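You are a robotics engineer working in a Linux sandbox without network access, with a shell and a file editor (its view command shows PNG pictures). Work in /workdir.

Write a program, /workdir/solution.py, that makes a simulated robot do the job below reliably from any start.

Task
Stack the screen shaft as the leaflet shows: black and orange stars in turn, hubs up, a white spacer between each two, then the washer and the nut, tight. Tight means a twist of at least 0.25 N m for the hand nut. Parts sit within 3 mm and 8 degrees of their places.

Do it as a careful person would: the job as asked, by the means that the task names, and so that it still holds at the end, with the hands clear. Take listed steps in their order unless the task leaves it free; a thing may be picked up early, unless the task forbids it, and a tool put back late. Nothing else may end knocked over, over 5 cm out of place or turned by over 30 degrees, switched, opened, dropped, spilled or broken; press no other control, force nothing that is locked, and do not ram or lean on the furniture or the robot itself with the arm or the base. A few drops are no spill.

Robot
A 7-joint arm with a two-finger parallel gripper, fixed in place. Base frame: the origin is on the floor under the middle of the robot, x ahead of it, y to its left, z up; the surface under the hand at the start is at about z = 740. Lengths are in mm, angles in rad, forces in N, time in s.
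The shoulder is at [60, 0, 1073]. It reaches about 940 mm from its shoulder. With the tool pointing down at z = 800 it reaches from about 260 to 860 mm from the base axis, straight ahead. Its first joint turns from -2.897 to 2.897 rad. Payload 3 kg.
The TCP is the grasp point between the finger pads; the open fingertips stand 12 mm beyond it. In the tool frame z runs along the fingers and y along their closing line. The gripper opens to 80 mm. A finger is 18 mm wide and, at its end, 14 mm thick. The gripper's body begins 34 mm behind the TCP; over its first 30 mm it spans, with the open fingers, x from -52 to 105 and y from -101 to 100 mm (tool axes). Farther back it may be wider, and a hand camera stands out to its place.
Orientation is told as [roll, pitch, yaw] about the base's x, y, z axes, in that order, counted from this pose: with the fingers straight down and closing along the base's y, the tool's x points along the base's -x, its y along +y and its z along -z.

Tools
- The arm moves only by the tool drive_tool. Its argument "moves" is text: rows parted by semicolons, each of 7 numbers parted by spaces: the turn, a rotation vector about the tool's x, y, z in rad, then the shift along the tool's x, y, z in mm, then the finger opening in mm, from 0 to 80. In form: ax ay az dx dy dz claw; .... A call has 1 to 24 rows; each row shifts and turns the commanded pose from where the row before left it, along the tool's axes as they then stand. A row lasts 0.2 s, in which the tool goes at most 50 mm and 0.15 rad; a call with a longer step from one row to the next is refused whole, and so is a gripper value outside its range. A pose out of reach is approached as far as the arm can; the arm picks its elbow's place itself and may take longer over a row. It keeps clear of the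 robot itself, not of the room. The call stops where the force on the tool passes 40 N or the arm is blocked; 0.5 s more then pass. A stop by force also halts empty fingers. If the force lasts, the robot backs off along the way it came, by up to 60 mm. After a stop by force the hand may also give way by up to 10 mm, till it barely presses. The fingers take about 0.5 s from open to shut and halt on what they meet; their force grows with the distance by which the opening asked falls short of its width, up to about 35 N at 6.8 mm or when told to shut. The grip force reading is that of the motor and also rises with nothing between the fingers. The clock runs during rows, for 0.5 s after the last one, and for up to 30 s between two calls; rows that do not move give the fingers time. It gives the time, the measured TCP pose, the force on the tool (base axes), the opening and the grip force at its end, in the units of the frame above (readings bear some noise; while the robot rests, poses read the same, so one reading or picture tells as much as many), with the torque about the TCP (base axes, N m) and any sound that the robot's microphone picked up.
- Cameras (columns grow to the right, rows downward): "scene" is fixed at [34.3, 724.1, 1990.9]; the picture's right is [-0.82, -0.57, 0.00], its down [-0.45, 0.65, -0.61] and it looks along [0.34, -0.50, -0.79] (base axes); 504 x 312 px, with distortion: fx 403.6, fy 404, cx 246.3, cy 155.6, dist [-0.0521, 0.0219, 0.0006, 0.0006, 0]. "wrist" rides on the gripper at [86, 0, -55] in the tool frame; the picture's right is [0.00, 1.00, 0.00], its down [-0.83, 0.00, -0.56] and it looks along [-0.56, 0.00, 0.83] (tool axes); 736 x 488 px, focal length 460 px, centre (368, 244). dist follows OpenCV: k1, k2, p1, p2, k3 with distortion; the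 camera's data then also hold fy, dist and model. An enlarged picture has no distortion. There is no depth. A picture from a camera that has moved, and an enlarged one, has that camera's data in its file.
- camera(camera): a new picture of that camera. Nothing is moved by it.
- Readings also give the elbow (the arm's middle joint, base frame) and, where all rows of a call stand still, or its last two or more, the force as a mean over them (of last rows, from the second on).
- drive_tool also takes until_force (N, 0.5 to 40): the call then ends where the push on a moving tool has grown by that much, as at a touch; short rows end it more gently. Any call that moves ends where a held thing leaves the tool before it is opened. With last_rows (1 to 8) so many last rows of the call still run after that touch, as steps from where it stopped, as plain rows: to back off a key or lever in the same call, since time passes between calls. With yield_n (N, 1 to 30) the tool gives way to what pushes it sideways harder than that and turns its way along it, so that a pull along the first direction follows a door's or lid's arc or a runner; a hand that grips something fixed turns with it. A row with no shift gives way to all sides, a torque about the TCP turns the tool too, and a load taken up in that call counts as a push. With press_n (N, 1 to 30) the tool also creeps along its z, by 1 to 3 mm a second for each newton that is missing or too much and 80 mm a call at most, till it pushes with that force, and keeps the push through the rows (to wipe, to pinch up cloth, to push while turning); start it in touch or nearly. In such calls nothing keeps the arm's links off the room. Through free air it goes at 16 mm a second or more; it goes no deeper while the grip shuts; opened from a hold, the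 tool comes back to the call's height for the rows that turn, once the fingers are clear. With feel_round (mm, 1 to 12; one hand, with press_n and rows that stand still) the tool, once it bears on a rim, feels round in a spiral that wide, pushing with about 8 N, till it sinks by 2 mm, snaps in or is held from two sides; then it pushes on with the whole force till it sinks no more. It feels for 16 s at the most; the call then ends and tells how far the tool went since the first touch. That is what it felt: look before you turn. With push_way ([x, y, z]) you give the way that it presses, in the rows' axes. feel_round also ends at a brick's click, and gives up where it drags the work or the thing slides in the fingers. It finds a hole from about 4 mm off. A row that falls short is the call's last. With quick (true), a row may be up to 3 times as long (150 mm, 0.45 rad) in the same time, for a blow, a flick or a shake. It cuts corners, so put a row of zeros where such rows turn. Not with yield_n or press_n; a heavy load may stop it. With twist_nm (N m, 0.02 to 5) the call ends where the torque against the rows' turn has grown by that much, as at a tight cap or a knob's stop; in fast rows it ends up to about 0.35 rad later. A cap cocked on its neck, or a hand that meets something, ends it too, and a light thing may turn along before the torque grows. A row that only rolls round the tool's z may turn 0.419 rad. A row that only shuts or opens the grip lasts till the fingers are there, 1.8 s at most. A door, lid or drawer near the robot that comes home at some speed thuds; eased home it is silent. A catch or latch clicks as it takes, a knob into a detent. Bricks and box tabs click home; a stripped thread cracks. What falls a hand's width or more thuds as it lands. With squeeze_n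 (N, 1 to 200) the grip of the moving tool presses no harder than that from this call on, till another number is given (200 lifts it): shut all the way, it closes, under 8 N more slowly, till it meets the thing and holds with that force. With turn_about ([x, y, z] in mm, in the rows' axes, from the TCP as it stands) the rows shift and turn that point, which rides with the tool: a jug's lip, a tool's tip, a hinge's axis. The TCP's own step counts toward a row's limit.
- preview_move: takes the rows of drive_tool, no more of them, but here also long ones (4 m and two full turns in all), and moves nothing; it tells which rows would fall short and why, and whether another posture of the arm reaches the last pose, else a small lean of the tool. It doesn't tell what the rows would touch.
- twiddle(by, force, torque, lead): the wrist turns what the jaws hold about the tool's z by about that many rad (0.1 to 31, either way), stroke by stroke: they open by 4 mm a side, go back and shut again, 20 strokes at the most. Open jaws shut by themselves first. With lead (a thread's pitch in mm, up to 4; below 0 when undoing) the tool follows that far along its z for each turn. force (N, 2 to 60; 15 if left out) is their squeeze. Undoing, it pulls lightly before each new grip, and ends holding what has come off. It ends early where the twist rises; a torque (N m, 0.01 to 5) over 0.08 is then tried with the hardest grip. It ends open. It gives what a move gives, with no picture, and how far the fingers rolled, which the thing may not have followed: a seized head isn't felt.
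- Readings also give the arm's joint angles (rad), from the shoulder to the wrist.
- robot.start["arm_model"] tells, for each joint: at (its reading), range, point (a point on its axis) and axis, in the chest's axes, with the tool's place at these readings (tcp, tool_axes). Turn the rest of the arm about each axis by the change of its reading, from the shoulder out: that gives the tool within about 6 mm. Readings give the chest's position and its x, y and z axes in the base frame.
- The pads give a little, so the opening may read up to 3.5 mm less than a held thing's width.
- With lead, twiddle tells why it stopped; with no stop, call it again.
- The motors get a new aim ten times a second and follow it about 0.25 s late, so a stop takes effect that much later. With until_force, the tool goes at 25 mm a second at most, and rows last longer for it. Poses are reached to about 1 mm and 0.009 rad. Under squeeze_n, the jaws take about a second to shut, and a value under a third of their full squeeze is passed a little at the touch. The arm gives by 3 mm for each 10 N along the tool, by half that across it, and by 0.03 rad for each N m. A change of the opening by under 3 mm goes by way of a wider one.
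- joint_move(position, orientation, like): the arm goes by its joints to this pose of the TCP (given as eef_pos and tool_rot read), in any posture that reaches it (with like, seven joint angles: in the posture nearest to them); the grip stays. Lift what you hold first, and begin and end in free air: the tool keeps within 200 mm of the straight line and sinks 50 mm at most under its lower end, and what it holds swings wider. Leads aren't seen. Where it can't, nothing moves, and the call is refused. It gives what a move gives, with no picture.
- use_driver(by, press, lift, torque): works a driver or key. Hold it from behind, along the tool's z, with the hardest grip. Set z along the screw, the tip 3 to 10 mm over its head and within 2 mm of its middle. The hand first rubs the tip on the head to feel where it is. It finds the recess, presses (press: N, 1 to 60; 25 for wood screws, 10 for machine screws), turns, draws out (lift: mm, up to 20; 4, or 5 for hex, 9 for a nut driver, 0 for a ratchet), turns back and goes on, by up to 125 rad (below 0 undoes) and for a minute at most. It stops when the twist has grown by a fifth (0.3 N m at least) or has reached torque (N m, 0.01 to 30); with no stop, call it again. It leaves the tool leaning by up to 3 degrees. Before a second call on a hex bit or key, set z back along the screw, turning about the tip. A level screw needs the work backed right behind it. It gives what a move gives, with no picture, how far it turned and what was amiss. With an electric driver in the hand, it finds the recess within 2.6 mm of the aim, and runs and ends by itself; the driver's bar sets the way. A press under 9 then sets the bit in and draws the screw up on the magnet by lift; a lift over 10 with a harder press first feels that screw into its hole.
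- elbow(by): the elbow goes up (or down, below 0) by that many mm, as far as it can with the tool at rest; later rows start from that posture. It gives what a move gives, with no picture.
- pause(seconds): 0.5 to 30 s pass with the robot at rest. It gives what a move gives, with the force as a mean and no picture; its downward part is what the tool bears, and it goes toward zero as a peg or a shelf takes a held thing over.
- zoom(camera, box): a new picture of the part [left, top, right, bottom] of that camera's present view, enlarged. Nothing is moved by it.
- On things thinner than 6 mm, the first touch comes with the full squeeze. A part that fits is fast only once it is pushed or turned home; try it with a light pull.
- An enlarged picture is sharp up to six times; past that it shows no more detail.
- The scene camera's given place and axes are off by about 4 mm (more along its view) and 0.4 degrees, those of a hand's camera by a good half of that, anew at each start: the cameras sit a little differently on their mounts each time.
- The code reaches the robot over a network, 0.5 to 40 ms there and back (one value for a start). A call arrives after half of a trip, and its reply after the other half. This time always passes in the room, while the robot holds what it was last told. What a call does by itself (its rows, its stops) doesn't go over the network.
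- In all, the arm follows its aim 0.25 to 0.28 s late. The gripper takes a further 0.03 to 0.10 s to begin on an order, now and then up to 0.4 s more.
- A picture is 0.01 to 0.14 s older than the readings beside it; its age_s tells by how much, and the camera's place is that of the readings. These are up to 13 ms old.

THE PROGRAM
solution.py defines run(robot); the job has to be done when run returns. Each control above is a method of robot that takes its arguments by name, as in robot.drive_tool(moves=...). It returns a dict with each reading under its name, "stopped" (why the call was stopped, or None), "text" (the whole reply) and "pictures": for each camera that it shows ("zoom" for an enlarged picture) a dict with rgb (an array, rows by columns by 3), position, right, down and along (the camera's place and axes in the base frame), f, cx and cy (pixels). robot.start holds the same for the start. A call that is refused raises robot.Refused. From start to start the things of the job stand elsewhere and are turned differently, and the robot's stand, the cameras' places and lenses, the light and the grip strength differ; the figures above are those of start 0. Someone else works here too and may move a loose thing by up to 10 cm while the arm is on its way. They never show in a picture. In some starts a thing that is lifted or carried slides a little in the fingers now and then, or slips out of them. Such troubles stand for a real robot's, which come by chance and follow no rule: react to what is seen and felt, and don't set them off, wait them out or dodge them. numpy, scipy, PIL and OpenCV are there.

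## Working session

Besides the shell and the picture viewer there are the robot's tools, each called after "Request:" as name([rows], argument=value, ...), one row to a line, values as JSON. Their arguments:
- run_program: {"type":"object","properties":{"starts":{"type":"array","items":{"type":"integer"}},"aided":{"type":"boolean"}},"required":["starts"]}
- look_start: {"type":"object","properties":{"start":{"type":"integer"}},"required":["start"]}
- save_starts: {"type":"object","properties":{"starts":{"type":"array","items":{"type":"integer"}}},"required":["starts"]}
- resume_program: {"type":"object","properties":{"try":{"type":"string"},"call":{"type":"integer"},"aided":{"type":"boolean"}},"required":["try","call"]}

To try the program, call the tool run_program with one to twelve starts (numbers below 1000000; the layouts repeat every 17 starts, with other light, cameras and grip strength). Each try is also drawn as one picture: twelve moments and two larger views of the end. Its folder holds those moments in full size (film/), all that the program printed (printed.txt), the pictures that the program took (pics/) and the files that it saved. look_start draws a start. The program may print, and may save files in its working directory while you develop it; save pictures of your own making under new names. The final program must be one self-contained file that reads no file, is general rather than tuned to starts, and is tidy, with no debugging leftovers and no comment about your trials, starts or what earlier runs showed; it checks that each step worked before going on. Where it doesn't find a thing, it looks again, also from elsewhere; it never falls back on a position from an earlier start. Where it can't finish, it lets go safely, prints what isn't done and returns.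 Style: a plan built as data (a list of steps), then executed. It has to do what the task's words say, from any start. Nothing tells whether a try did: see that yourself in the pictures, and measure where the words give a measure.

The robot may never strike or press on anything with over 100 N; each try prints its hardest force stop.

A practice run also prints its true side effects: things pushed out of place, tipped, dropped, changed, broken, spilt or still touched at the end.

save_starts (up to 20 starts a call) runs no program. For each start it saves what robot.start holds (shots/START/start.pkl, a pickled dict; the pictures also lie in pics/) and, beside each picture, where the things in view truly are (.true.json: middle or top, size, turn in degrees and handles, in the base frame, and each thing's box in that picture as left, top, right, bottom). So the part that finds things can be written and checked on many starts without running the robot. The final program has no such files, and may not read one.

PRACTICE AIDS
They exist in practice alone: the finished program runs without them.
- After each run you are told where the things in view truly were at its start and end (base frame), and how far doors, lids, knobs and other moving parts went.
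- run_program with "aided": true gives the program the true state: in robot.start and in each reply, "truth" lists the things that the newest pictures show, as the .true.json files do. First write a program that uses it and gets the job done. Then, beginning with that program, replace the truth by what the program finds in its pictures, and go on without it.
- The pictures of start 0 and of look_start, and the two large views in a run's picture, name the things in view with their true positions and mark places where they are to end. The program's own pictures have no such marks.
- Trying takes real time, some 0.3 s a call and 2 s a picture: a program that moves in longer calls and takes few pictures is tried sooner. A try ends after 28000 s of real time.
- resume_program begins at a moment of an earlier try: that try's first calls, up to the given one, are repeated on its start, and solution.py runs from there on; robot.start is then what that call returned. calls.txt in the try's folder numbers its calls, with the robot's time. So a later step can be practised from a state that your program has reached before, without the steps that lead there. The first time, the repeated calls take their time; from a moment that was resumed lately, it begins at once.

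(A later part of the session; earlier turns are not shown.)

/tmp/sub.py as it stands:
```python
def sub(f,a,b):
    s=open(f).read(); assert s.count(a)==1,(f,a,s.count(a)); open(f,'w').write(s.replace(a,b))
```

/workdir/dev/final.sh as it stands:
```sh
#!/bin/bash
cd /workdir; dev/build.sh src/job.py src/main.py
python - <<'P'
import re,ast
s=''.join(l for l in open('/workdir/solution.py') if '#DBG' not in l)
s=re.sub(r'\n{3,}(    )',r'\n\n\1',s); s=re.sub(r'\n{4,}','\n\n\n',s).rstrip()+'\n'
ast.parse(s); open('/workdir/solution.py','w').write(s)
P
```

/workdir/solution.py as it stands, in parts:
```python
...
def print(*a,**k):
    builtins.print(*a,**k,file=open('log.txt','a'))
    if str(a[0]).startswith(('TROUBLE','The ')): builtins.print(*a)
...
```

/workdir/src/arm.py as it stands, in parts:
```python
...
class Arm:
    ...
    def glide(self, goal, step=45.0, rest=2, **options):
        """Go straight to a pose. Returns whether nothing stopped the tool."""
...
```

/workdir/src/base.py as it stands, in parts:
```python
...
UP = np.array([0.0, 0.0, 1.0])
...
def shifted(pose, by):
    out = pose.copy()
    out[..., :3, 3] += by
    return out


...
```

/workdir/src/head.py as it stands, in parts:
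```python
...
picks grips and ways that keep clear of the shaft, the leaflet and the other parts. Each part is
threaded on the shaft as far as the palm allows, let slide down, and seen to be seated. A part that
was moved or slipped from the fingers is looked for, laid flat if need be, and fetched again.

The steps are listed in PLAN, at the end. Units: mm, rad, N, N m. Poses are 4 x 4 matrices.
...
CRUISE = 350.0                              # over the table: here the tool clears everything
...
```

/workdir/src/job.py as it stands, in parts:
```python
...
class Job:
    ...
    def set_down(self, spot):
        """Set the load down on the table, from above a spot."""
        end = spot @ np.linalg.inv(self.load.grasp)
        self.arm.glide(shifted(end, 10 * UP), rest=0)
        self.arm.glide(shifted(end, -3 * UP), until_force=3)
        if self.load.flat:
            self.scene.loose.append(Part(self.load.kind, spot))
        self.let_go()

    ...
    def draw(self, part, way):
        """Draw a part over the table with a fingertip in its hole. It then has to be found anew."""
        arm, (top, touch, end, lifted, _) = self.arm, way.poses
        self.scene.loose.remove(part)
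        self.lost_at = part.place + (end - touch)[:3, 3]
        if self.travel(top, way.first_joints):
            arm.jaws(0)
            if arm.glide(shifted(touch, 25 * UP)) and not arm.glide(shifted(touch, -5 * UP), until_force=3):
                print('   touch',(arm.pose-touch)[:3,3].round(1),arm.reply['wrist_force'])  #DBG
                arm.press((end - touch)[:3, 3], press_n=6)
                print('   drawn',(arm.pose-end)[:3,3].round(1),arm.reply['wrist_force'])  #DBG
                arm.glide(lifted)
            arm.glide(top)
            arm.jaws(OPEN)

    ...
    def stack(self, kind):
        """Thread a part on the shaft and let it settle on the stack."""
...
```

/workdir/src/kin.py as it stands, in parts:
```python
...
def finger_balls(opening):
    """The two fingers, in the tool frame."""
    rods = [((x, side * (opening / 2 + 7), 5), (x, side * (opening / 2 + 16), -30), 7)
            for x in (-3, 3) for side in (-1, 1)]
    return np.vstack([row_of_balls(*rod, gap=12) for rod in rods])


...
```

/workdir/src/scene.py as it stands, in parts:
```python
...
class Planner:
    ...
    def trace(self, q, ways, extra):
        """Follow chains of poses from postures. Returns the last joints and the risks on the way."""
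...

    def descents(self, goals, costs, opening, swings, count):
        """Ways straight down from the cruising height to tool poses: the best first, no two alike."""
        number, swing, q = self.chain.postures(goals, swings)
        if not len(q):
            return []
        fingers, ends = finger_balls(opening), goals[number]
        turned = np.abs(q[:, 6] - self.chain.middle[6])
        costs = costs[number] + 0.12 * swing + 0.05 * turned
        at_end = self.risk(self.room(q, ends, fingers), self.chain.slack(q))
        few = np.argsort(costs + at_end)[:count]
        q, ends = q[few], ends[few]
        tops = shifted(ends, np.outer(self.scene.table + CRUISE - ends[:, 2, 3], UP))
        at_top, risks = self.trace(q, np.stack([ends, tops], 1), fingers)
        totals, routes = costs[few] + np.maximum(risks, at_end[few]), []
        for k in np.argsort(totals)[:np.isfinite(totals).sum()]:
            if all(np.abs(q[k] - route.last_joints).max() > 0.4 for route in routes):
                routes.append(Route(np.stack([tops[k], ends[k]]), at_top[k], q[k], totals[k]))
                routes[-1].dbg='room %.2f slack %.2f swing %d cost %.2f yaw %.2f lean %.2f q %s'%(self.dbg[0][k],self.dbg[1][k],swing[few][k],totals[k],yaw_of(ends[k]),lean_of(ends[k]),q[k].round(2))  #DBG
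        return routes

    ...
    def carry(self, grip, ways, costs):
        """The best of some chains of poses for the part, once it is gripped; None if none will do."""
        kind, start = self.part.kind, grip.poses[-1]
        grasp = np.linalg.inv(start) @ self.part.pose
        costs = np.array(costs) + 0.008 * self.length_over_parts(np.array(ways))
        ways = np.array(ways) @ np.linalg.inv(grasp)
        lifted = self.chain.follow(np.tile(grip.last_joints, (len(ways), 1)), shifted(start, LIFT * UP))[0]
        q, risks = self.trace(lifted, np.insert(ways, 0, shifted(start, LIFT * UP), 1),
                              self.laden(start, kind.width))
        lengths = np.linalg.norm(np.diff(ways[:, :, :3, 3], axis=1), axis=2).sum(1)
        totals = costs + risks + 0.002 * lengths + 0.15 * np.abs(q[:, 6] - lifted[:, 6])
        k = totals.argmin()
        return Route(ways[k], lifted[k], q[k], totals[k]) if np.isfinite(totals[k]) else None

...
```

Request:
run_program(starts=[115,132,117,100,101,102,103,104,105,106,107,108])

```text
start 115: the program ran to its end; ended at 733 s after 330 calls; force stops 0; side effects: none; picture: runs/043_start115/film.png
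truly, at the start (base frame, mm): screen star middle [481.0, 125.0, 752.0], turned -59.0 degrees; star spacer middle [618.0, -160.0, 748.0], turned -90.0 degrees; screen star middle [461.0, -150.0, 752.0], turned -74.0 degrees; star spacer middle [743.0, -202.0, 748.0], turned -45.0 degrees; screen star middle [539.0, -340.0, 752.0], turned -113.0 degrees; star spacer middle [715.0, -297.0, 748.0], turned -23.0 degrees; screen star middle [512.0, 381.0, 752.0], turned -81.0 degrees; star spacer middle [855.0, -347.0, 748.0], turned -87.0 degrees; screen star middle [759.0, 244.0, 752.0], turned -73.0 degrees; end washer middle [799.0, 90.0, 745.0], turned -95.0 degrees; hand nut middle [737.0, 405.0, 750.0], turned -121.0 degrees
truly, at the end (base frame, mm): screen star middle [640.0, 0.0, 786.0], turned -90.0 degrees; screen star middle [640.0, 0.0, 826.0], turned -90.0 degrees; screen star middle [640.0, 0.0, 945.0], turned -92.0 degrees; screen star middle [640.0, 0.0, 905.0], turned -91.0 degrees; screen star middle [640.0, -1.0, 865.0], turned -91.0 degrees; end washer middle [640.0, 0.0, 962.0], turned -97.0 degrees; hand nut middle [640.0, 0.0, 977.0], turned 139.0 degrees; leaflet middle [955.0, -90.0, 873.0], turned -86.0 degrees
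The nut holds 0.54 N m, 0.8 mm from its place.

start 132: the program ran to its end; ended at 675 s after 293 calls; force stops 0; side effects: none; picture: runs/043_start132/film.png
truly, at the start (base frame, mm): screen star middle [481.0, 125.0, 752.0], turned -59.0 degrees; star spacer middle [618.0, -160.0, 748.0], turned -90.0 degrees; screen star middle [461.0, -150.0, 752.0], turned -74.0 degrees; star spacer middle [743.0, -202.0, 748.0], turned -45.0 degrees; screen star middle [539.0, -340.0, 752.0], turned -113.0 degrees; star spacer middle [715.0, -297.0, 748.0], turned -23.0 degrees; screen star middle [512.0, 381.0, 752.0], turned -81.0 degrees; star spacer middle [855.0, -347.0, 748.0], turned -87.0 degrees; screen star middle [759.0, 245.0, 752.0], turned -73.0 degrees; end washer middle [799.0, 90.0, 745.0], turned -95.0 degrees; hand nut middle [737.0, 405.0, 750.0], turned -121.0 degrees
truly, at the end (base frame, mm): screen star middle [640.0, 0.0, 786.0], turned -90.0 degrees; screen star middle [640.0, 0.0, 826.0], turned -91.0 degrees; screen star middle [640.0, 0.0, 945.0], turned -92.0 degrees; screen star middle [640.0, 0.0, 905.0], turned -92.0 degrees; screen star middle [640.0, 0.0, 865.0], turned -91.0 degrees; end washer middle [640.0, 0.0, 962.0], turned -98.0 degrees; hand nut middle [640.0, 0.0, 977.0], turned 140.0 degrees; leaflet middle [955.0, -90.0, 873.0], turned -86.0 degrees
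The nut holds 0.48 N m, 0.4 mm from its place.

start 117: the program ran to its end; ended at 903 s after 415 calls; force stops 0; side effects: none; picture: runs/043_start117/film.png
truly, at the start (base frame, mm): screen star middle [528.0, 156.0, 752.0], turned -76.0 degrees; star spacer middle [791.0, -28.0, 748.0], turned -69.0 degrees; screen star middle [640.0, -140.0, 752.0], turned -55.0 degrees; star spacer middle [790.0, -166.0, 748.0], turned -96.0 degrees; screen star middle [651.0, -337.0, 752.0], turned -132.0 degrees; star spacer middle [788.0, -236.0, 748.0], turned -63.0 degrees; screen star middle [586.0, 425.0, 752.0], turned -92.0 degrees; star spacer middle [786.0, -333.0, 748.0], turned -77.0 degrees; screen star middle [752.0, 273.0, 752.0], turned -70.0 degrees; end washer middle [788.0, 136.0, 745.0], turned -87.0 degrees; hand nut middle [881.0, 326.0, 750.0], turned -130.0 degrees
truly, at the end (base frame, mm): screen star middle [690.0, 50.0, 786.0], turned -90.0 degrees; screen star middle [690.0, 50.0, 826.0], turned 0.0 degrees; screen star middle [690.0, 50.0, 865.0], turned -90.0 degrees; screen star middle [689.0, 50.0, 905.0], turned -91.0 degrees; screen star middle [690.0, 50.0, 945.0], turned -91.0 degrees; end washer middle [690.0, 50.0, 962.0], turned -77.0 degrees; hand nut middle [690.0, 50.0, 977.0], turned 144.0 degrees; leaflet middle [968.0, -51.0, 873.0], turned -98.0 degrees
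The black star slipped from the fingers.
The nut slipped from the fingers.
The black star slipped from the fingers.
The washer slipped from the fingers.
The nut holds 0.52 N m, 0.9 mm from its place.

start 100: the program ran to its end; ended at 758 s after 322 calls; force stops 0; side effects: none; picture: runs/043_start100/film.png
truly, at the start (base frame, mm): screen star middle [528.0, 156.0, 752.0], turned -76.0 degrees; star spacer middle [791.0, -28.0, 748.0], turned -69.0 degrees; screen star middle [640.0, -140.0, 752.0], turned -55.0 degrees; star spacer middle [790.0, -166.0, 748.0], turned -96.0 degrees; screen star middle [651.0, -337.0, 752.0], turned -132.0 degrees; star spacer middle [788.0, -236.0, 748.0], turned -63.0 degrees; screen star middle [586.0, 425.0, 752.0], turned -92.0 degrees; star spacer middle [786.0, -333.0, 748.0], turned -77.0 degrees; screen star middle [752.0, 273.0, 752.0], turned -70.0 degrees; end washer middle [788.0, 136.0, 745.0], turned -87.0 degrees; hand nut middle [881.0, 326.0, 750.0], turned -130.0 degrees
truly, at the end (base frame, mm): screen star middle [690.0, 49.0, 786.0], turned -90.0 degrees; screen star middle [690.0, 49.0, 826.0], turned 0.0 degrees; screen star middle [690.0, 50.0, 945.0], turned -92.0 degrees; screen star middle [690.0, 50.0, 905.0], turned -91.0 degrees; screen star middle [690.0, 50.0, 866.0], turned -90.0 degrees; end washer middle [690.0, 49.0, 962.0], turned -86.0 degrees; hand nut middle [690.0, 50.0, 977.0], turned 152.0 degrees; leaflet middle [968.0, -51.0, 873.0], turned -98.0 degrees
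The nut holds 0.56 N m, 0.0 mm from its place.

start 101: the program ran to its end; ended at 704 s after 301 calls; force stops 0; side effects: none; picture: runs/043_start101/film.png
truly, at the start (base frame, mm): screen star middle [442.0, 93.0, 752.0], turned -108.0 degrees; star spacer middle [650.0, -128.0, 748.0], turned -62.0 degrees; screen star middle [488.0, -172.0, 752.0], turned -86.0 degrees; star spacer middle [682.0, -216.0, 748.0], turned -120.0 degrees; screen star middle [483.0, -340.0, 752.0], turned -89.0 degrees; star spacer middle [654.0, -307.0, 748.0], turned 151.0 degrees; screen star middle [463.0, 378.0, 752.0], turned -99.0 degrees; star spacer middle [636.0, -423.0, 748.0], turned -72.0 degrees; screen star middle [776.0, 232.0, 752.0], turned -16.0 degrees; end washer middle [689.0, 64.0, 745.0], turned -97.0 degrees; hand nut middle [595.0, 372.0, 750.0], turned -93.0 degrees
truly, at the end (base frame, mm): screen star middle [590.0, 0.0, 786.0], turned -90.0 degrees; screen star middle [589.0, 0.0, 826.0], turned -91.0 degrees; screen star middle [590.0, 0.0, 945.0], turned -92.0 degrees; screen star middle [590.0, 0.0, 905.0], turned 178.0 degrees; screen star middle [591.0, -1.0, 866.0], turned -1.0 degrees; end washer middle [590.0, 0.0, 962.0], turned -100.0 degrees; hand nut middle [590.0, 0.0, 977.0], turned -142.0 degrees; leaflet middle [854.0, -116.0, 873.0], turned -88.0 degrees
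The nut holds 0.52 N m, 0.1 mm from its place.

start 102: the program ran to its end; ended at 684 s after 298 calls; force stops 0; side effects: none; picture: runs/043_start102/film.png
truly, at the start (base frame, mm): screen star middle [501.0, 127.0, 752.0], turned -73.0 degrees; star spacer middle [750.0, -174.0, 748.0], turned -60.0 degrees; screen star middle [514.0, -230.0, 752.0], turned -83.0 degrees; star spacer middle [667.0, -204.0, 748.0], turned -134.0 degrees; screen star middle [494.0, -434.0, 752.0], turned -90.0 degrees; star spacer middle [658.0, -349.0, 748.0], turned -57.0 degrees; screen star middle [533.0, 317.0, 752.0], turned -76.0 degrees; star spacer middle [787.0, -429.0, 748.0], turned -121.0 degrees; screen star middle [710.0, 180.0, 752.0], turned -40.0 degrees; end washer middle [721.0, -68.0, 745.0], turned -63.0 degrees; hand nut middle [763.0, 312.0, 750.0], turned -85.0 degrees
truly, at the end (base frame, mm): screen star middle [590.0, -50.0, 786.0], turned -90.0 degrees; screen star middle [590.0, -50.0, 826.0], turned -90.0 degrees; star spacer middle [590.0, -50.0, 806.0], turned -180.0 degrees; screen star middle [590.0, -50.0, 945.0], turned -92.0 degrees; star spacer middle [590.0, -51.0, 846.0], turned -1.0 degrees; screen star middle [590.0, -50.0, 905.0], turned -92.0 degrees; star spacer middle [590.0, -50.0, 925.0], turned -93.0 degrees; screen star middle [590.0, -50.0, 865.0], turned -91.0 degrees; end washer middle [590.0, -50.0, 962.0], turned -68.0 degrees; hand nut middle [590.0, -50.0, 977.0], turned -159.0 degrees; leaflet middle [912.0, -12.0, 873.0], turned -90.0 degrees
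The nut holds 0.55 N m, -0.0 mm from its place.

start 103: the program ran to its end; ended at 739 s after 328 calls; force stops 0; side effects: none; picture: runs/043_start103/film.png
truly, at the start (base frame, mm): screen star middle [420.0, 165.0, 752.0], turned -85.0 degrees; star spacer middle [729.0, -102.0, 748.0], turned -57.0 degrees; screen star middle [540.0, -190.0, 752.0], turned -55.0 degrees; star spacer middle [680.0, -221.0, 748.0], turned -101.0 degrees; screen star middle [469.0, -373.0, 752.0], turned -102.0 degrees; star spacer middle [699.0, -300.0, 748.0], turned -161.0 degrees; screen star middle [478.0, 374.0, 752.0], turned -83.0 degrees; star spacer middle [623.0, -391.0, 748.0], turned -116.0 degrees; screen star middle [701.0, 249.0, 752.0], turned -11.0 degrees; end washer middle [735.0, 66.0, 745.0], turned -94.0 degrees; hand nut middle [798.0, 364.0, 750.0], turned -93.0 degrees
truly, at the end (base frame, mm): screen star middle [590.0, 0.0, 786.0], turned -91.0 degrees; screen star middle [590.0, 0.0, 826.0], turned 0.0 degrees; screen star middle [590.0, 0.0, 945.0], turned -92.0 degrees; screen star middle [590.0, 0.0, 905.0], turned -91.0 degrees; screen star middle [590.0, 0.0, 866.0], turned 0.0 degrees; end washer middle [589.0, -1.0, 962.0], turned -95.0 degrees; hand nut middle [590.0, 0.0, 977.0], turned -153.0 degrees; leaflet middle [881.0, -91.0, 873.0], turned -92.0 degrees
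The orange star slipped from the fingers.
The nut holds 0.54 N m, 0.5 mm from its place.

start 104: the program ran to its end; ended at 769 s after 344 calls; force stops 0; side effects: none; picture: runs/043_start104/film.png
truly, at the start (base frame, mm): screen star middle [458.0, 81.0, 752.0], turned -44.0 degrees; star spacer middle [593.0, -225.0, 748.0], turned -66.0 degrees; screen star middle [417.0, -258.0, 752.0], turned -132.0 degrees; star spacer middle [739.0, -230.0, 748.0], turned -144.0 degrees; screen star middle [466.0, -493.0, 752.0], turned 101.0 degrees; star spacer middle [580.0, -315.0, 748.0], turned -62.0 degrees; screen star middle [433.0, 281.0, 752.0], turned -52.0 degrees; star spacer middle [653.0, -529.0, 748.0], turned -112.0 degrees; screen star middle [693.0, 104.0, 752.0], turned -58.0 degrees; end washer middle [713.0, -56.0, 745.0], turned -101.0 degrees; hand nut middle [768.0, 266.0, 750.0], turned -117.0 degrees
truly, at the end (base frame, mm): screen star middle [590.0, -100.0, 786.0], turned -90.0 degrees; screen star middle [590.0, -100.0, 826.0], turned -90.0 degrees; screen star middle [590.0, -100.0, 945.0], turned 178.0 degrees; screen star middle [590.0, -100.0, 905.0], turned -91.0 degrees; screen star middle [590.0, -100.0, 866.0], turned -91.0 degrees; end washer middle [589.0, -100.0, 962.0], turned -106.0 degrees; hand nut middle [590.0, -100.0, 977.0], turned -160.0 degrees; leaflet middle [919.0, -54.0, 873.0], turned -89.0 degrees
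The black star slipped from the fingers.
The nut holds 0.47 N m, 0.4 mm from its place.

start 105: the program ran to its end; ended at 805 s after 346 calls; force stops 1, the hardest at 40 N; side effects: none; picture: runs/043_start105/film.png
truly, at the start (base frame, mm): screen star middle [484.0, 96.0, 752.0], turned -77.0 degrees; star spacer middle [768.0, -83.0, 748.0], turned -1.0 degrees; screen star middle [590.0, -240.0, 752.0], turned -55.0 degrees; star spacer middle [806.0, -198.0, 748.0], turned -125.0 degrees; screen star middle [519.0, -433.0, 752.0], turned -125.0 degrees; star spacer middle [781.0, -295.0, 748.0], turned -79.0 degrees; screen star middle [474.0, 326.0, 752.0], turned -93.0 degrees; star spacer middle [864.0, -343.0, 748.0], turned -115.0 degrees; screen star middle [753.0, 182.0, 752.0], turned -43.0 degrees; end washer middle [811.0, 32.0, 745.0], turned -58.0 degrees; hand nut middle [802.0, 360.0, 750.0], turned 13.0 degrees
truly, at the end (base frame, mm): screen star middle [640.0, -50.0, 786.0], turned -90.0 degrees; star spacer middle [640.0, -50.0, 806.0], turned 0.0 degrees; screen star middle [640.0, -50.0, 826.0], turned 0.0 degrees; star spacer middle [640.0, -50.0, 885.0], turned -91.0 degrees; screen star middle [640.0, -50.0, 945.0], turned -93.0 degrees; screen star middle [640.0, -50.0, 905.0], turned 178.0 degrees; screen star middle [640.0, -50.0, 866.0], turned -92.0 degrees; end washer middle [639.0, -50.0, 962.0], turned -58.0 degrees; hand nut middle [640.0, -50.0, 977.0], turned -28.0 degrees; leaflet middle [968.0, -59.0, 873.0], turned -89.0 degrees
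The nut holds 0.52 N m, 0.4 mm from its place.

start 106: the program ran to its end; ended at 720 s after 307 calls; force stops 0; side effects: none; picture: runs/043_start106/film.png
truly, at the start (base frame, mm): screen star middle [528.0, 70.0, 752.0], turned 54.0 degrees; star spacer middle [835.0, -89.0, 748.0], turned 132.0 degrees; screen star middle [629.0, -190.0, 752.0], turned -107.0 degrees; star spacer middle [865.0, -189.0, 748.0], turned -116.0 degrees; screen star middle [662.0, -384.0, 752.0], turned 96.0 degrees; star spacer middle [800.0, -291.0, 748.0], turned -31.0 degrees; screen star middle [608.0, 382.0, 752.0], turned -76.0 degrees; star spacer middle [781.0, -413.0, 748.0], turned -58.0 degrees; screen star middle [810.0, 249.0, 752.0], turned -6.0 degrees; end washer middle [857.0, 11.0, 745.0], turned -2.0 degrees; hand nut middle [733.0, 417.0, 750.0], turned -104.0 degrees
truly, at the end (base frame, mm): screen star middle [690.0, 0.0, 786.0], turned 1.0 degrees; screen star middle [689.0, 0.0, 826.0], turned -90.0 degrees; screen star middle [690.0, 0.0, 945.0], turned 88.0 degrees; screen star middle [690.0, 0.0, 905.0], turned -92.0 degrees; screen star middle [690.0, 0.0, 866.0], turned 0.0 degrees; end washer middle [690.0, 0.0, 962.0], turned -7.0 degrees; hand nut middle [690.0, 0.0, 977.0], turned -155.0 degrees; leaflet middle [1019.0, -18.0, 873.0], turned -91.0 degrees
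The nut holds 0.59 N m, 0.1 mm from its place.

start 107: the program ran to its end; ended at 756 s after 318 calls; force stops 0; side effects: none; picture: runs/043_start107/film.png
truly, at the start (base frame, mm): screen star middle [448.0, 202.0, 752.0], turned -100.0 degrees; star spacer middle [705.0, 21.0, 748.0], turned -63.0 degrees; screen star middle [444.0, -135.0, 752.0], turned -54.0 degrees; star spacer middle [614.0, -162.0, 748.0], turned -111.0 degrees; screen star middle [502.0, -333.0, 752.0], turned -121.0 degrees; star spacer middle [709.0, -242.0, 748.0], turned -47.0 degrees; screen star middle [535.0, 416.0, 752.0], turned -106.0 degrees; star spacer middle [807.0, -213.0, 748.0], turned -76.0 degrees; screen star middle [712.0, 295.0, 752.0], turned 79.0 degrees; end washer middle [680.0, 92.0, 745.0], turned -90.0 degrees; hand nut middle [746.0, 448.0, 750.0], turned -104.0 degrees
truly, at the end (base frame, mm): screen star middle [590.0, 50.0, 786.0], turned -90.0 degrees; screen star middle [590.0, 49.0, 826.0], turned 0.0 degrees; screen star middle [590.0, 50.0, 945.0], turned -93.0 degrees; screen star middle [590.0, 50.0, 905.0], turned 179.0 degrees; screen star middle [590.0, 50.0, 865.0], turned 89.0 degrees; end washer middle [589.0, 49.0, 962.0], turned -89.0 degrees; hand nut middle [590.0, 50.0, 977.0], turned -161.0 degrees; leaflet middle [919.0, 50.0, 873.0], turned -90.0 degrees
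The washer slipped from the fingers.
The nut holds 0.60 N m, 0.8 mm from its place.

start 108: the program ran to its end; ended at 719 s after 305 calls; force stops 0; side effects: none; picture: runs/043_start108/film.png
truly, at the start (base frame, mm): screen star middle [450.0, 11.0, 752.0], turned 89.0 degrees; star spacer middle [608.0, -296.0, 748.0], turned -95.0 degrees; screen star middle [461.0, -265.0, 752.0], turned -38.0 degrees; star spacer middle [740.0, -230.0, 748.0], turned -158.0 degrees; screen star middle [450.0, -480.0, 752.0], turned 45.0 degrees; star spacer middle [687.0, -302.0, 748.0], turned -13.0 degrees; screen star middle [499.0, 245.0, 752.0], turned -69.0 degrees; star spacer middle [802.0, -366.0, 748.0], turned -116.0 degrees; screen star middle [701.0, 122.0, 752.0], turned -51.0 degrees; end washer middle [726.0, -71.0, 745.0], turned -36.0 degrees; hand nut middle [703.0, 290.0, 750.0], turned -113.0 degrees
truly, at the end (base frame, mm): screen star middle [590.0, -100.0, 786.0], turned 91.0 degrees; screen star middle [590.0, -101.0, 826.0], turned 0.0 degrees; screen star middle [590.0, -100.0, 945.0], turned 89.0 degrees; screen star middle [590.0, -100.0, 905.0], turned -91.0 degrees; screen star middle [590.0, -101.0, 866.0], turned -91.0 degrees; end washer middle [590.0, -100.0, 962.0], turned -37.0 degrees; hand nut middle [590.0, -100.0, 977.0], turned 147.0 degrees; leaflet middle [919.0, -58.0, 873.0], turned -91.0 degrees
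The nut holds 0.58 N m, 0.3 mm from its place.
```

```bash
cd /workdir; grep -n -B6 -A6 "40 N" runs/043_start105/log.txt | cut -c1-260; echo; grep -h -E "thread|missed|refused|draw|out of reach" runs/043_*/log.txt | cut -c1-200
```

```text
1-   calib n 50 mad 0.10 max 0.5 [0.1 0.3 0.1 0.3]
2-stand [639.28 -50.34 739.73] -1.04 lens [ 0.3  3.1 -1.8] bl 0.87 bl 0.79 bl 0.87 or 0.92 or 0.93 sp 0.99 sp 0.99 wa 0.77 nu 0.95 sp 0.99 sp 0.98
3-  bring out washer [811.  32.] room 1.43 slack 0.71 swing 0 cost 0.49 yaw -0.00 lean 0.00 [610. 286.]
4-   pick washer dz 1.5 False 83.4 49.1 [-0.8, -0.7, 2.4]
5:   t 91.8 [610.9, 285.4, 756.0] err [0.0, 0.0, 0.0, 0.0, 0.0, 0.0] F [-0.1, -0.1, 0.0] T [0.0, -0.02, 0.0] w 49.1 stopped in row 2: the force on the tool passed its limit at 40 N (the readings are from after the stop); the commanded pose is now the measured 
6-  bring out spacer [ 805. -198.] room 1.39 slack 0.40 swing 4 cost 0.51 yaw 0.27 lean 0.00 [ 442. -284.]
7-   look spacer [-3.4 12. ] 0.12 120.5
8-   identify spacer [ 832. -138.  746.] flat 0.98 0.65
9-  bring out nut [801. 360.] room 4.47 slack 0.56 swing 0 cost 0.95 yaw -2.93 lean 0.30 [695. 330.]
10-   pick nut dz -0.7 False 169.2 39.5 [0.3, 0.0, -0.3]
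11-  bring out spacer [768. -83.] room 1.25 slack 0.36 swing 5 cost 3.40 yaw 0.68 lean 0.30 [ 454. -167.]

   thread spacer None [ -1.4   1.  216. ] 199 [-0.7, 0.2, 1.0]
   thread spacer {'press_n': 6, 'yield_n': 2} [  0.8   1.  213. ] 199 [3.1, -0.8, 0.4]
   thread spacer {'press_n': 6, 'yield_n': 2} [  1.6   0.1 197.2] 199 [6.6, -1.1, 1.4]
   thread washer None [ -0.5  -1.7 242.4] 218 [-0.2, 0.2, 0.3]
   thread washer {'press_n': 6, 'yield_n': 2} [ -0.2  -1.4 242. ] 218 [0.6, -0.6, -1.0]
   thread washer {'press_n': 6, 'yield_n': 2} [  0.4   0.2 218.3] 218 [0.6, 1.0, -0.4]
   thread nut None [  1.7  -1.2 243.2] 228 [-0.4, -0.5, -0.2]
   thread nut {'press_n': 6, 'yield_n': 2} [  1.8  -1.2 243.2] 228 [0.3, -0.1, 0.9]
   thread nut {'press_n': 6, 'yield_n': 2} [  1.6  -1.4 243.2] 228 [-0.8, -1.2, 1.2]
   thread black star None [  0.1   1.3 213.1] 186 [0.1, -0.2, 0.0]
   thread black star {'press_n': 6, 'yield_n': 2} [  0.3   1.1 186.9] 186 [-0.8, -0.6, -0.8]
   thread spacer None [  0.6   1.3 213.2] 199 [-0.4, -1.6, 1.5]
   thread spacer {'press_n': 6, 'yield_n': 2} [  0.5   1.  198.7] 199 [-1.3, -2.2, 0.6]
   thread orange star None [  1.1  -0.5 213.3] 185 [-0.3, 0.3, -0.1]
   thread orange star {'press_n': 6, 'yield_n': 2} [  0.4  -0.5 184.5] 185 [-1.9, 4.1, 0.2]
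   thread spacer None [  0.7   1.1 213.2] 199 [-0.7, 0.3, 0.8]
   thread spacer {'press_n': 6, 'yield_n': 2} [  0.2   0.9 199.4] 199 [-1.5, -2.6, 0.8]
   thread spacer None [ -0.1   0.7 212.7] 200 [0.6, 0.7, 0.1]
   thread spacer {'press_n': 6, 'yield_n': 2} [  0.3   0.7 199.5] 200 [-1.2, -1.4, -0.4]
   thread orange star None [  2.6  -0.3 215.6] 186 [-0.5, -0.1, -0.3]
   thread orange star {'press_n': 6, 'yield_n': 2} [ -0.1   0.7 186.5] 186 [-0.4, -0.2, -0.9]
   thread nut None [  2.5  -1.1 243.8] 228 [-0.4, 0.1, 0.9]
   thread nut {'press_n': 6, 'yield_n': 2} [  2.6  -1.2 243.8] 228 [0.0, 0.6, 0.9]
   thread nut {'press_n': 6, 'yield_n': 2} [  2.6  -1.2 243.8] 228 [-0.2, 0.3, 1.7]
   thread spacer None [ -2.5   0.4 216.8] 199 [0.7, -0.2, 0.8]
   thread spacer {'press_n': 6, 'yield_n': 2} [  0.5   0.4 200.5] 199 [7.7, -0.3, 0.8]
   thread orange star None [  2.3  -0.7 212.9] 186 [0.1, 0.5, 0.3]
   thread orange star {'press_n': 6, 'yield_n': 2} [  1.   -0.3 185.9] 186 [-2.0, 1.9, 1.2]
   thread black star None [ -0.2  -0.9 213.4] 180 [0.7, 1.3, 1.0]
   thread black star {'press_n': 6, 'yield_n': 2} [  0.4  -0.3 180.7] 180 [1.6, 4.5, 0.0]
   t 170.3 [316.5, -445.8, 990.6] err [0.0, 0.0, 0.0, 0.0, 0.0, 0.0] F [-0.8, -0.1, 0.1] T [0.02, 0.0, -0.02] w 61.6 None ['out of reach, approached as far as the arm can: row 6 (row 6: joint 1 at its
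   thread black star None [ -0.    1.3 213. ] 188 [0.3, -0.6, -0.6]
   thread black star {'press_n': 6, 'yield_n': 2} [ -0.4   0.5 188.6] 188 [-0.1, 0.2, -0.6]
   thread orange star None [ -1.7  -0.8 214.3] 187 [-0.1, 0.5, -0.5]
   thread orange star {'press_n': 6, 'yield_n': 2} [ -0.9   0.2 185.9] 187 [0.7, 5.5, 0.4]
   thread spacer None [ -0.4  -0.  210.2] 200 [-0.7, 4.0, -0.3]
   thread spacer {'press_n': 6, 'yield_n': 2} [ -0.5   0.2 200.7] 200 [2.8, 1.7, 0.8]
   thread orange star None [  0.6   0.5 213.8] 185 [-1.8, 0.2, 1.2]
   thread orange star {'press_n': 6, 'yield_n': 2} [ -0.8   0.8 184.8] 185 [0.5, -1.8, -1.5]
   thread spacer None [ -0.    0.2 214.8] 200 [0.2, 0.4, 0.7]
   thread spacer {'press_n': 6, 'yield_n': 2} [  0.3   0.2 214.7] 200 [0.3, 0.8, 2.0]
   thread spacer {'press_n': 6, 'yield_n': 2} [  0.3   0.2 214.6] 200 [1.5, 0.1, 2.6]
   thread spacer None [  0.3   0.5 213.6] 199 [1.8, -0.8, 1.4]
   thread spacer {'press_n': 6, 'yield_n': 2} [  1.3   0.4 199.6] 199 [0.2, 0.3, -0.1]
   thread spacer None [  0.2  -2.3 216. ] 199 [0.4, 0.2, -0.3]
   thread spacer {'press_n': 6, 'yield_n': 2} [  0.4  -2.2 215.5] 199 [-0.2, 0.3, -0.8]
   thread spacer {'press_n': 6, 'yield_n': 2} [  0.5   0.8 198.2] 199 [0.4, 4.3, 1.4]
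   thread washer None [ -0.8   2.1 242.5] 218 [-0.4, 0.7, -0.6]
   thread washer {'press_n': 6, 'yield_n': 2} [ -0.5   2.  242. ] 218 [0.4, -0.3, -1.1]
   thread washer {'press_n': 6, 'yield_n': 2} [ -0.6   2.1 241. ] 218 [0.7, 0.5, -1.8]
   thread black star None [  0.2   0.2 213.4] 187 [1.3, 0.1, -0.7]
   thread black star {'press_n': 6, 'yield_n': 2} [  0.7   0.6 187.1] 187 [4.0, -0.8, 0.3]
   thread spacer None [  0.1   0.3 213.7] 199 [0.9, -0.2, 1.1]
   thread spacer {'press_n': 6, 'yield_n': 2} [  0.8   0.8 199.4] 199 [0.4, -0.4, 0.7]
   thread spacer None [  1.   -0.2 213.7] 198 [1.2, 0.3, 0.9]
   thread spacer {'press_n': 6, 'yield_n': 2} [  1.5   0.3 197.5] 198 [1.4, 2.1, 0.9]
   thread spacer None [  0.2   0.  212.4] 198 [-0.8, 0.5, 0.0]
   thread spacer {'press_n': 6, 'yield_n': 2} [  0.2   0.1 197.9] 198 [0.0, 0.3, 0.1]
   t 145.8 [631.8, -427.3, 1038.4] err [0.0, 0.0, 0.0, 0.0, 0.0, 0.0] F [0.0, -0.2, -0.1] T [0.01, 0.01, 0.0] w 61.7 None ['out of reach, approached as far as the arm can: row 7 (row 7: the arm is str
   thread spacer None [  1.1   0.5 214.4] 199 [-1.4, 0.6, 0.9]
   thread spacer {'press_n': 6, 'yield_n': 2} [  0.3  -0.  198.2] 199 [-3.2, -1.2, 0.3]
   thread spacer None [  0.4  -0.2 213.3] 200 [-2.8, 3.2, 2.5]
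   thread spacer {'press_n': 6, 'yield_n': 2} [  0.4  -0.1 199.9] 200 [-0.9, -0.5, -0.2]
   thread spacer None [  1.   -0.5 213.1] 199 [-0.6, -0.2, 0.6]
   thread spacer {'press_n': 6, 'yield_n': 2} [  1.1  -0.4 199.3] 199 [-0.1, -0.6, -0.2]
   thread black star None [ -0.9   1.2 214.3] 194 [0.6, -0.3, 0.7]
   thread black star {'press_n': 6, 'yield_n': 2} [ -0.5   0.5 196.1] 194 [0.6, -0.5, -1.7]
   thread nut None [  1.6  -3.9 243.8] 228 [-0.6, 0.3, -0.1]
   thread nut {'press_n': 6, 'yield_n': 2} [  1.6  -3.8 243.8] 228 [-0.4, 0.0, 0.9]
   thread nut {'press_n': 6, 'yield_n': 2} [  1.7  -3.8 243.8] 228 [-0.8, 0.4, 1.6]
   thread nut None [ -0.3   0.2 243.8] 228 [-0.3, -0.3, 0.7]
   thread nut {'press_n': 6, 'yield_n': 2} [ -1.3  -0.5 239.8] 228 [0.1, -0.3, 0.8]
   thread spacer None [ -2.8  -1.1 216.5] 198 [-0.9, 0.4, 1.0]
   thread spacer {'press_n': 6, 'yield_n': 2} [ -1.3  -1.2 215.2] 198 [2.4, -1.1, 0.6]
   thread spacer {'press_n': 6, 'yield_n': 2} [  0.3  -0.6 199. ] 198 [5.4, 1.2, 0.6]
```

View /workdir/runs/043_start117/film.png

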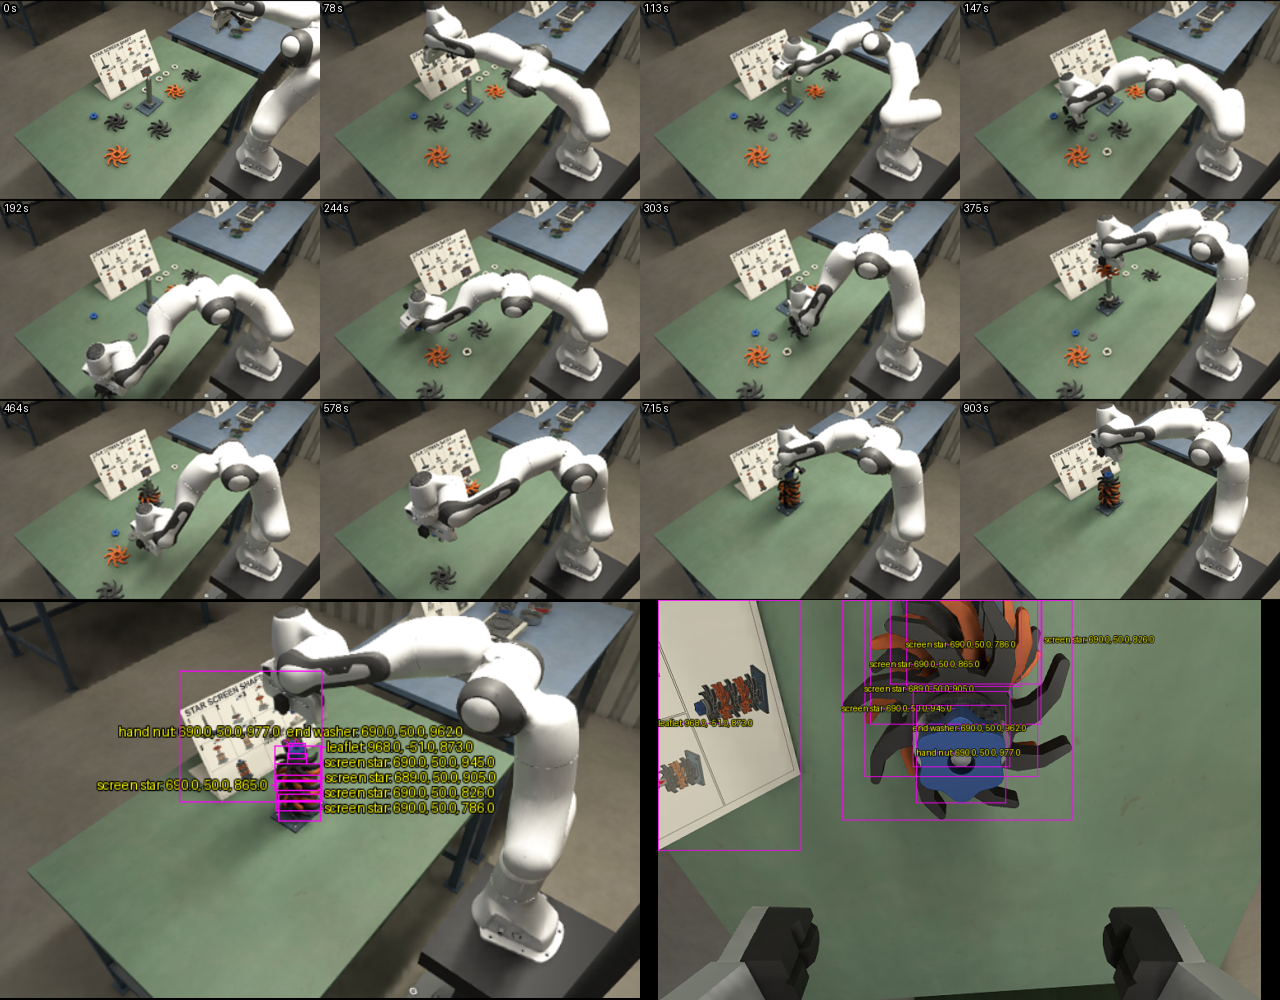

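```bash
cd /workdir; grep -E "out of reach" runs/0{26,32,37,38,43}_*/log.txt | sed -E 's/err.*out of reach, approached as far as the arm can//' | cut -c1-200; grep -E "40 N" runs/0{26,32,37,38,43}_*/log.txt | cut -c1-120; grep -c . runs/043_start1*/log.txt | head -3; grep -B3 -A2 "joint 1 at its" runs/043_*/log.txt | cut -c1-160
```

```text
runs/026_start5/log.txt:   t 108.3 [691.9, -330.4, 1037.8] : row 7 (row 7: the arm is stretched; short by 11.0 mm and 0.0 rad)']
runs/032_start22/log.txt:   t 116.4 [631.2, -426.4, 1045.5] : row 8 (row 8: the arm is stretched; short by 43.0 mm and 0.0 rad)']
runs/037_start39/log.txt:   t 105.7 [632.5, -426.6, 1039.4] : row 7 (row 7: the arm is stretched; short by 11.0 mm and 0.0 rad)']
runs/043_start103/log.txt:   t 170.3 [316.5, -445.8, 990.6] : row 6 (row 6: joint 1 at its end (1 is at the shoulder); short by 15.0 mm and 0.0 rad)']
runs/043_start107/log.txt:   t 145.8 [631.8, -427.3, 1038.4] : row 7 (row 7: the arm is stretched; short by 10.0 mm and 0.0 rad)']
runs/026_start5/log.txt:   t 304.5 [711.4, -240.0, 752.3] err [0.0, 0.0, 0.0, 0.0, 0.0, 0.0] F [-0.3, 0.6, 0.4] T [0.05,
runs/043_start105/log.txt:   t 91.8 [610.9, 285.4, 756.0] err [0.0, 0.0, 0.0, 0.0, 0.0, 0.0] F [-0.1, -0.1, 0.0] T [0.0,
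runs/043_start100/log.txt:62
runs/043_start101/log.txt:63
runs/043_start102/log.txt:57
runs/043_start103/log.txt-  bring out spacer [ 730. -103.] room 1.28 slack 0.36 swing 0 cost 3.10 yaw -2.56 lean 0.80 [ 318. -449.]
runs/043_start103/log.txt-   pick spacer dz -0.0 False 155.1 42.9 [0.3, 0.4, -0.6]
runs/043_start103/log.txt-  fetch black star [420. 165.] room 3.97 slack 0.30 swing 0 cost 0.22 yaw 1.15 lean 0.00 817.0
runs/043_start103/log.txt:   t 170.3 [316.5, -445.8, 990.6] err [0.0, 0.0, 0.0, 0.0, 0.0, 0.0] F [-0.8, -0.1, 0.1] T [0.02, 0.0, -0.02] w 61.6 None ['out of rea
runs/043_start103/log.txt-   pick black star dz -0.7 False 182.5 44.7 [0.5, 0.2, 0.6]
runs/043_start103/log.txt-   thread black star None [ -0.    1.3 213. ] 188 [0.3, -0.6, -0.6]
```

```bash
cd /workdir; python - <<'E'
exec(open('/tmp/sub.py').read())
sub('src/scene.py','''        tops = shifted(ends, np.outer(self.scene.table + CRUISE - ends[:, 2, 3], UP))
        at_top, risks = self.trace(q, np.stack([ends, tops], 1), fingers)
''','''        tops, at_top, risks = self.rises(q, ends, fingers)
''')
sub('src/scene.py','''    def descents(self, goals''','''    def rises(self, q, poses, extra):
        """Trace ways straight up to the cruising height. Returns the poses and joints there, and risks."""
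        tops = shifted(poses, np.outer(self.scene.table + CRUISE - poses[:, 2, 3], UP))
        return tops, *self.trace(q, np.stack([poses, tops], 1), extra)

    def descents(self, goals''')
sub('src/scene.py','''        lengths = np.linalg.norm(np.diff(ways[:, :, :3, 3], axis=1), axis=2).sum(1)
''','''        risks += 2 * np.isinf(self.rises(q, ways[:, -1], finger_balls(kind.width))[2])
        lengths = np.linalg.norm(np.diff(ways[:, :, :3, 3], axis=1), axis=2).sum(1)
''')
sub('src/job.py','''self.arm.glide(shifted(end, -3 * UP), until_force=3)''','''self.arm.glide(shifted(end, -3 * UP), step=2, until_force=3)''')
sub('src/job.py','''            if arm.glide(shifted(touch, 25 * UP)) and not arm.glide(shifted(touch, -5 * UP), until_force=3):
''','''            came = arm.glide(shifted(touch, 25 * UP))
            if came and not arm.glide(shifted(touch, -5 * UP), step=2, until_force=3):
''')
E
rm -rf /tmp/mc_old; mv /tmp/mc /tmp/mc_old; (time python dev/mc.py 12 1) > /tmp/mc1.txt 2>&1 &
sleep 570; cat /tmp/mc1.txt
```

```text
032_start17 ok 13 approaches 32s worst 1.3 []
037_start35 ok 14 approaches 47s worst 3.8 []
037_start36 ok 14 approaches 53s worst 0.8 []
037_start38 ok 15 approaches 56s worst 4.3 []
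037_start37 ok 16 approaches 70s worst 3.8 []
032_start23 ok 14 approaches 46s worst 1.9 []
032_start22 ok 15 approaches 73s worst 1.7 []
037_start41 ok 13 approaches 28s worst 3.6 []
037_start42 ok 13 approaches 38s worst 1.1 []
037_start43 ok 15 approaches 51s worst 2.9 [('spacer', [935.0, -355.0], 'r944', [295.0, -305.0], 0, 'e spacer')]
032_start27 ok 14 approaches 35s worst 3.5 []
037_start46 ok 13 approaches 35s worst 0.9 []
037_start45 ok 14 approaches 40s worst 5.0 []
```

```bash
cd /workdir; for i in $(seq 50); do pgrep -f mc.py >/dev/null || break; sleep 10; done; tail -9 /tmp/mc1.txt
python - <<'E'
exec(open('/tmp/sub.py').read())
sub('src/head.py','''threaded on the shaft as far as the palm allows, let slide down, and seen to be seated. A part that
was moved or slipped from the fingers is looked for, laid flat if need be, and fetched again.
''','''threaded on the shaft as far as the palm allows, let slide down, and seen to be seated. A part that
was moved or slipped from the fingers is looked for, brought out and laid flat, and fetched again.
''')
E
dev/final.sh; wc -l solution.py; awk 'length>110' solution.py; grep -n -E "print|dbg|DBG|VERBOSE|open\(|pickle|truth" solution.py; python - <<'E'
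import ast,collections,re
s=open('/workdir/solution.py').read(); t=ast.parse(s)
names=set()
for n in ast.walk(t):
    if isinstance(n,(ast.FunctionDef,ast.ClassDef)): names.add(n.name)
    if isinstance(n,ast.Name) and isinstance(n.ctx,ast.Store): names.add(n.id)
    if isinstance(n,ast.alias): names.add(n.asname or n.name)
print('used once:',[x for x in names if len(re.findall(r'\b'+x+r'\b',s))<2])
E
sed -n 1,42p solution.py
```

```text
037_start45 ok 14 approaches 40s worst 5.0 []
037_start48 ok 13 approaches 22s worst 1.7 []
038_start64 ok 14 approaches 26s worst 3.5 []
037_start49 ok 17 approaches 39s worst 3.7 [('nut', [950.0, 341.0], 'r953', [260.0, 291.0], 0, ' the nut')]
032_start33 ok 13 approaches 19s worst 0.6 []

real	10m35.571s
user	20m20.452s
sys	0m20.427s
1714 solution.py
883:    def is_open(self, place):
1451:            print(f"The {self.load.kind.name} slipped from the fingers.")
1674:            print(f"The nut holds {twist:.2f} N m, {gap:.1f} mm from its place.")
1712:        print(f"Stopped: {trouble}")
1713:        print("Not done: " + "; ".join(step[0] for step in PLAN[done:]))
used once: ['run']
"""Stack the screen shaft: stars and spacers in turn, then the washer and the hand nut, tight.

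Edge models of the things are fitted to pictures from the hand camera, and a model of the arm
picks grips and ways that keep clear of the shaft, the leaflet and the other parts. Each part is
threaded on the shaft as far as the palm allows, let slide down, and seen to be seated. A part that
was moved or slipped from the fingers is looked for, brought out and laid flat, and fetched again.

The steps are listed in PLAN, at the end. Units: mm, rad, N, N m. Poses are 4 x 4 matrices.
"""
from copy import copy
from dataclasses import dataclass
from functools import cached_property
from itertools import product

import cv2
import numpy as np
from scipy.spatial.transform import Rotation

TABLE = 740.0                               # the table's height, until it is measured
WORKSPACE = (200.0, 1100.0, -800.0, 800.0)  # where parts are looked for: x from, to, y from, to
SURE = 0.62                                 # the share of a flat part's edges that has to be seen
TUMBLED = 0.4                               # the edge strength that bears out a part at any tilt

OPEN = 80.0                                 # the gripper's widest opening
FINGERTIP = 12.0                            # the tips' reach beyond the TCP
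FINGER_WIDTH, FINGER_THICKNESS = 18.0, 14.0
PALM = 34.0                                 # from the TCP back to the gripper's body
GAP = 18.0                                  # the fingers open by so much more than a part's width
TIP_GAP = 2.5                               # kept free under the fingertips

CRUISE = 350.0                              # over the table: here the tool clears everything
LIFT = 50.0                                 # a part is lifted straight up by so much
CARRY_HEIGHTS = (LIFT, 140.0, 280.0)        # and carried at the lowest of these that is free
DRAW = 70.0                                 # a part that cannot be gripped is drawn so far
HOVER = 25.0                                # over the shaft's end, before a part is threaded
LEAST_ROOM = 0.25                           # of an ample clearance, for any part of the arm
LEAST_SLACK = 0.06                          # from a joint to its stop
LEAN_RANGE = (-0.5, 0.8)                    # of the tool, as it sets a part down
GRIP_LEANS = (                              # the tool's lean, and how far it stops short of the middle
    (0, 0), (-0.13, 0), (0.15, 0), (0.3, 0), (0.45, 0), (0.6, 0),
    (0.72, 3), (0.85, 4), (0.8, 8), (0.8, 13), (0.8, 18))
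```

```bash
cd /workdir; mkdir -p bak/src_044; cp src/*.py solution.py bak/src_044; md5sum solution.py
```

```text
a45d5c50403eb3cc7fc93e8c241d0787  solution.py
```

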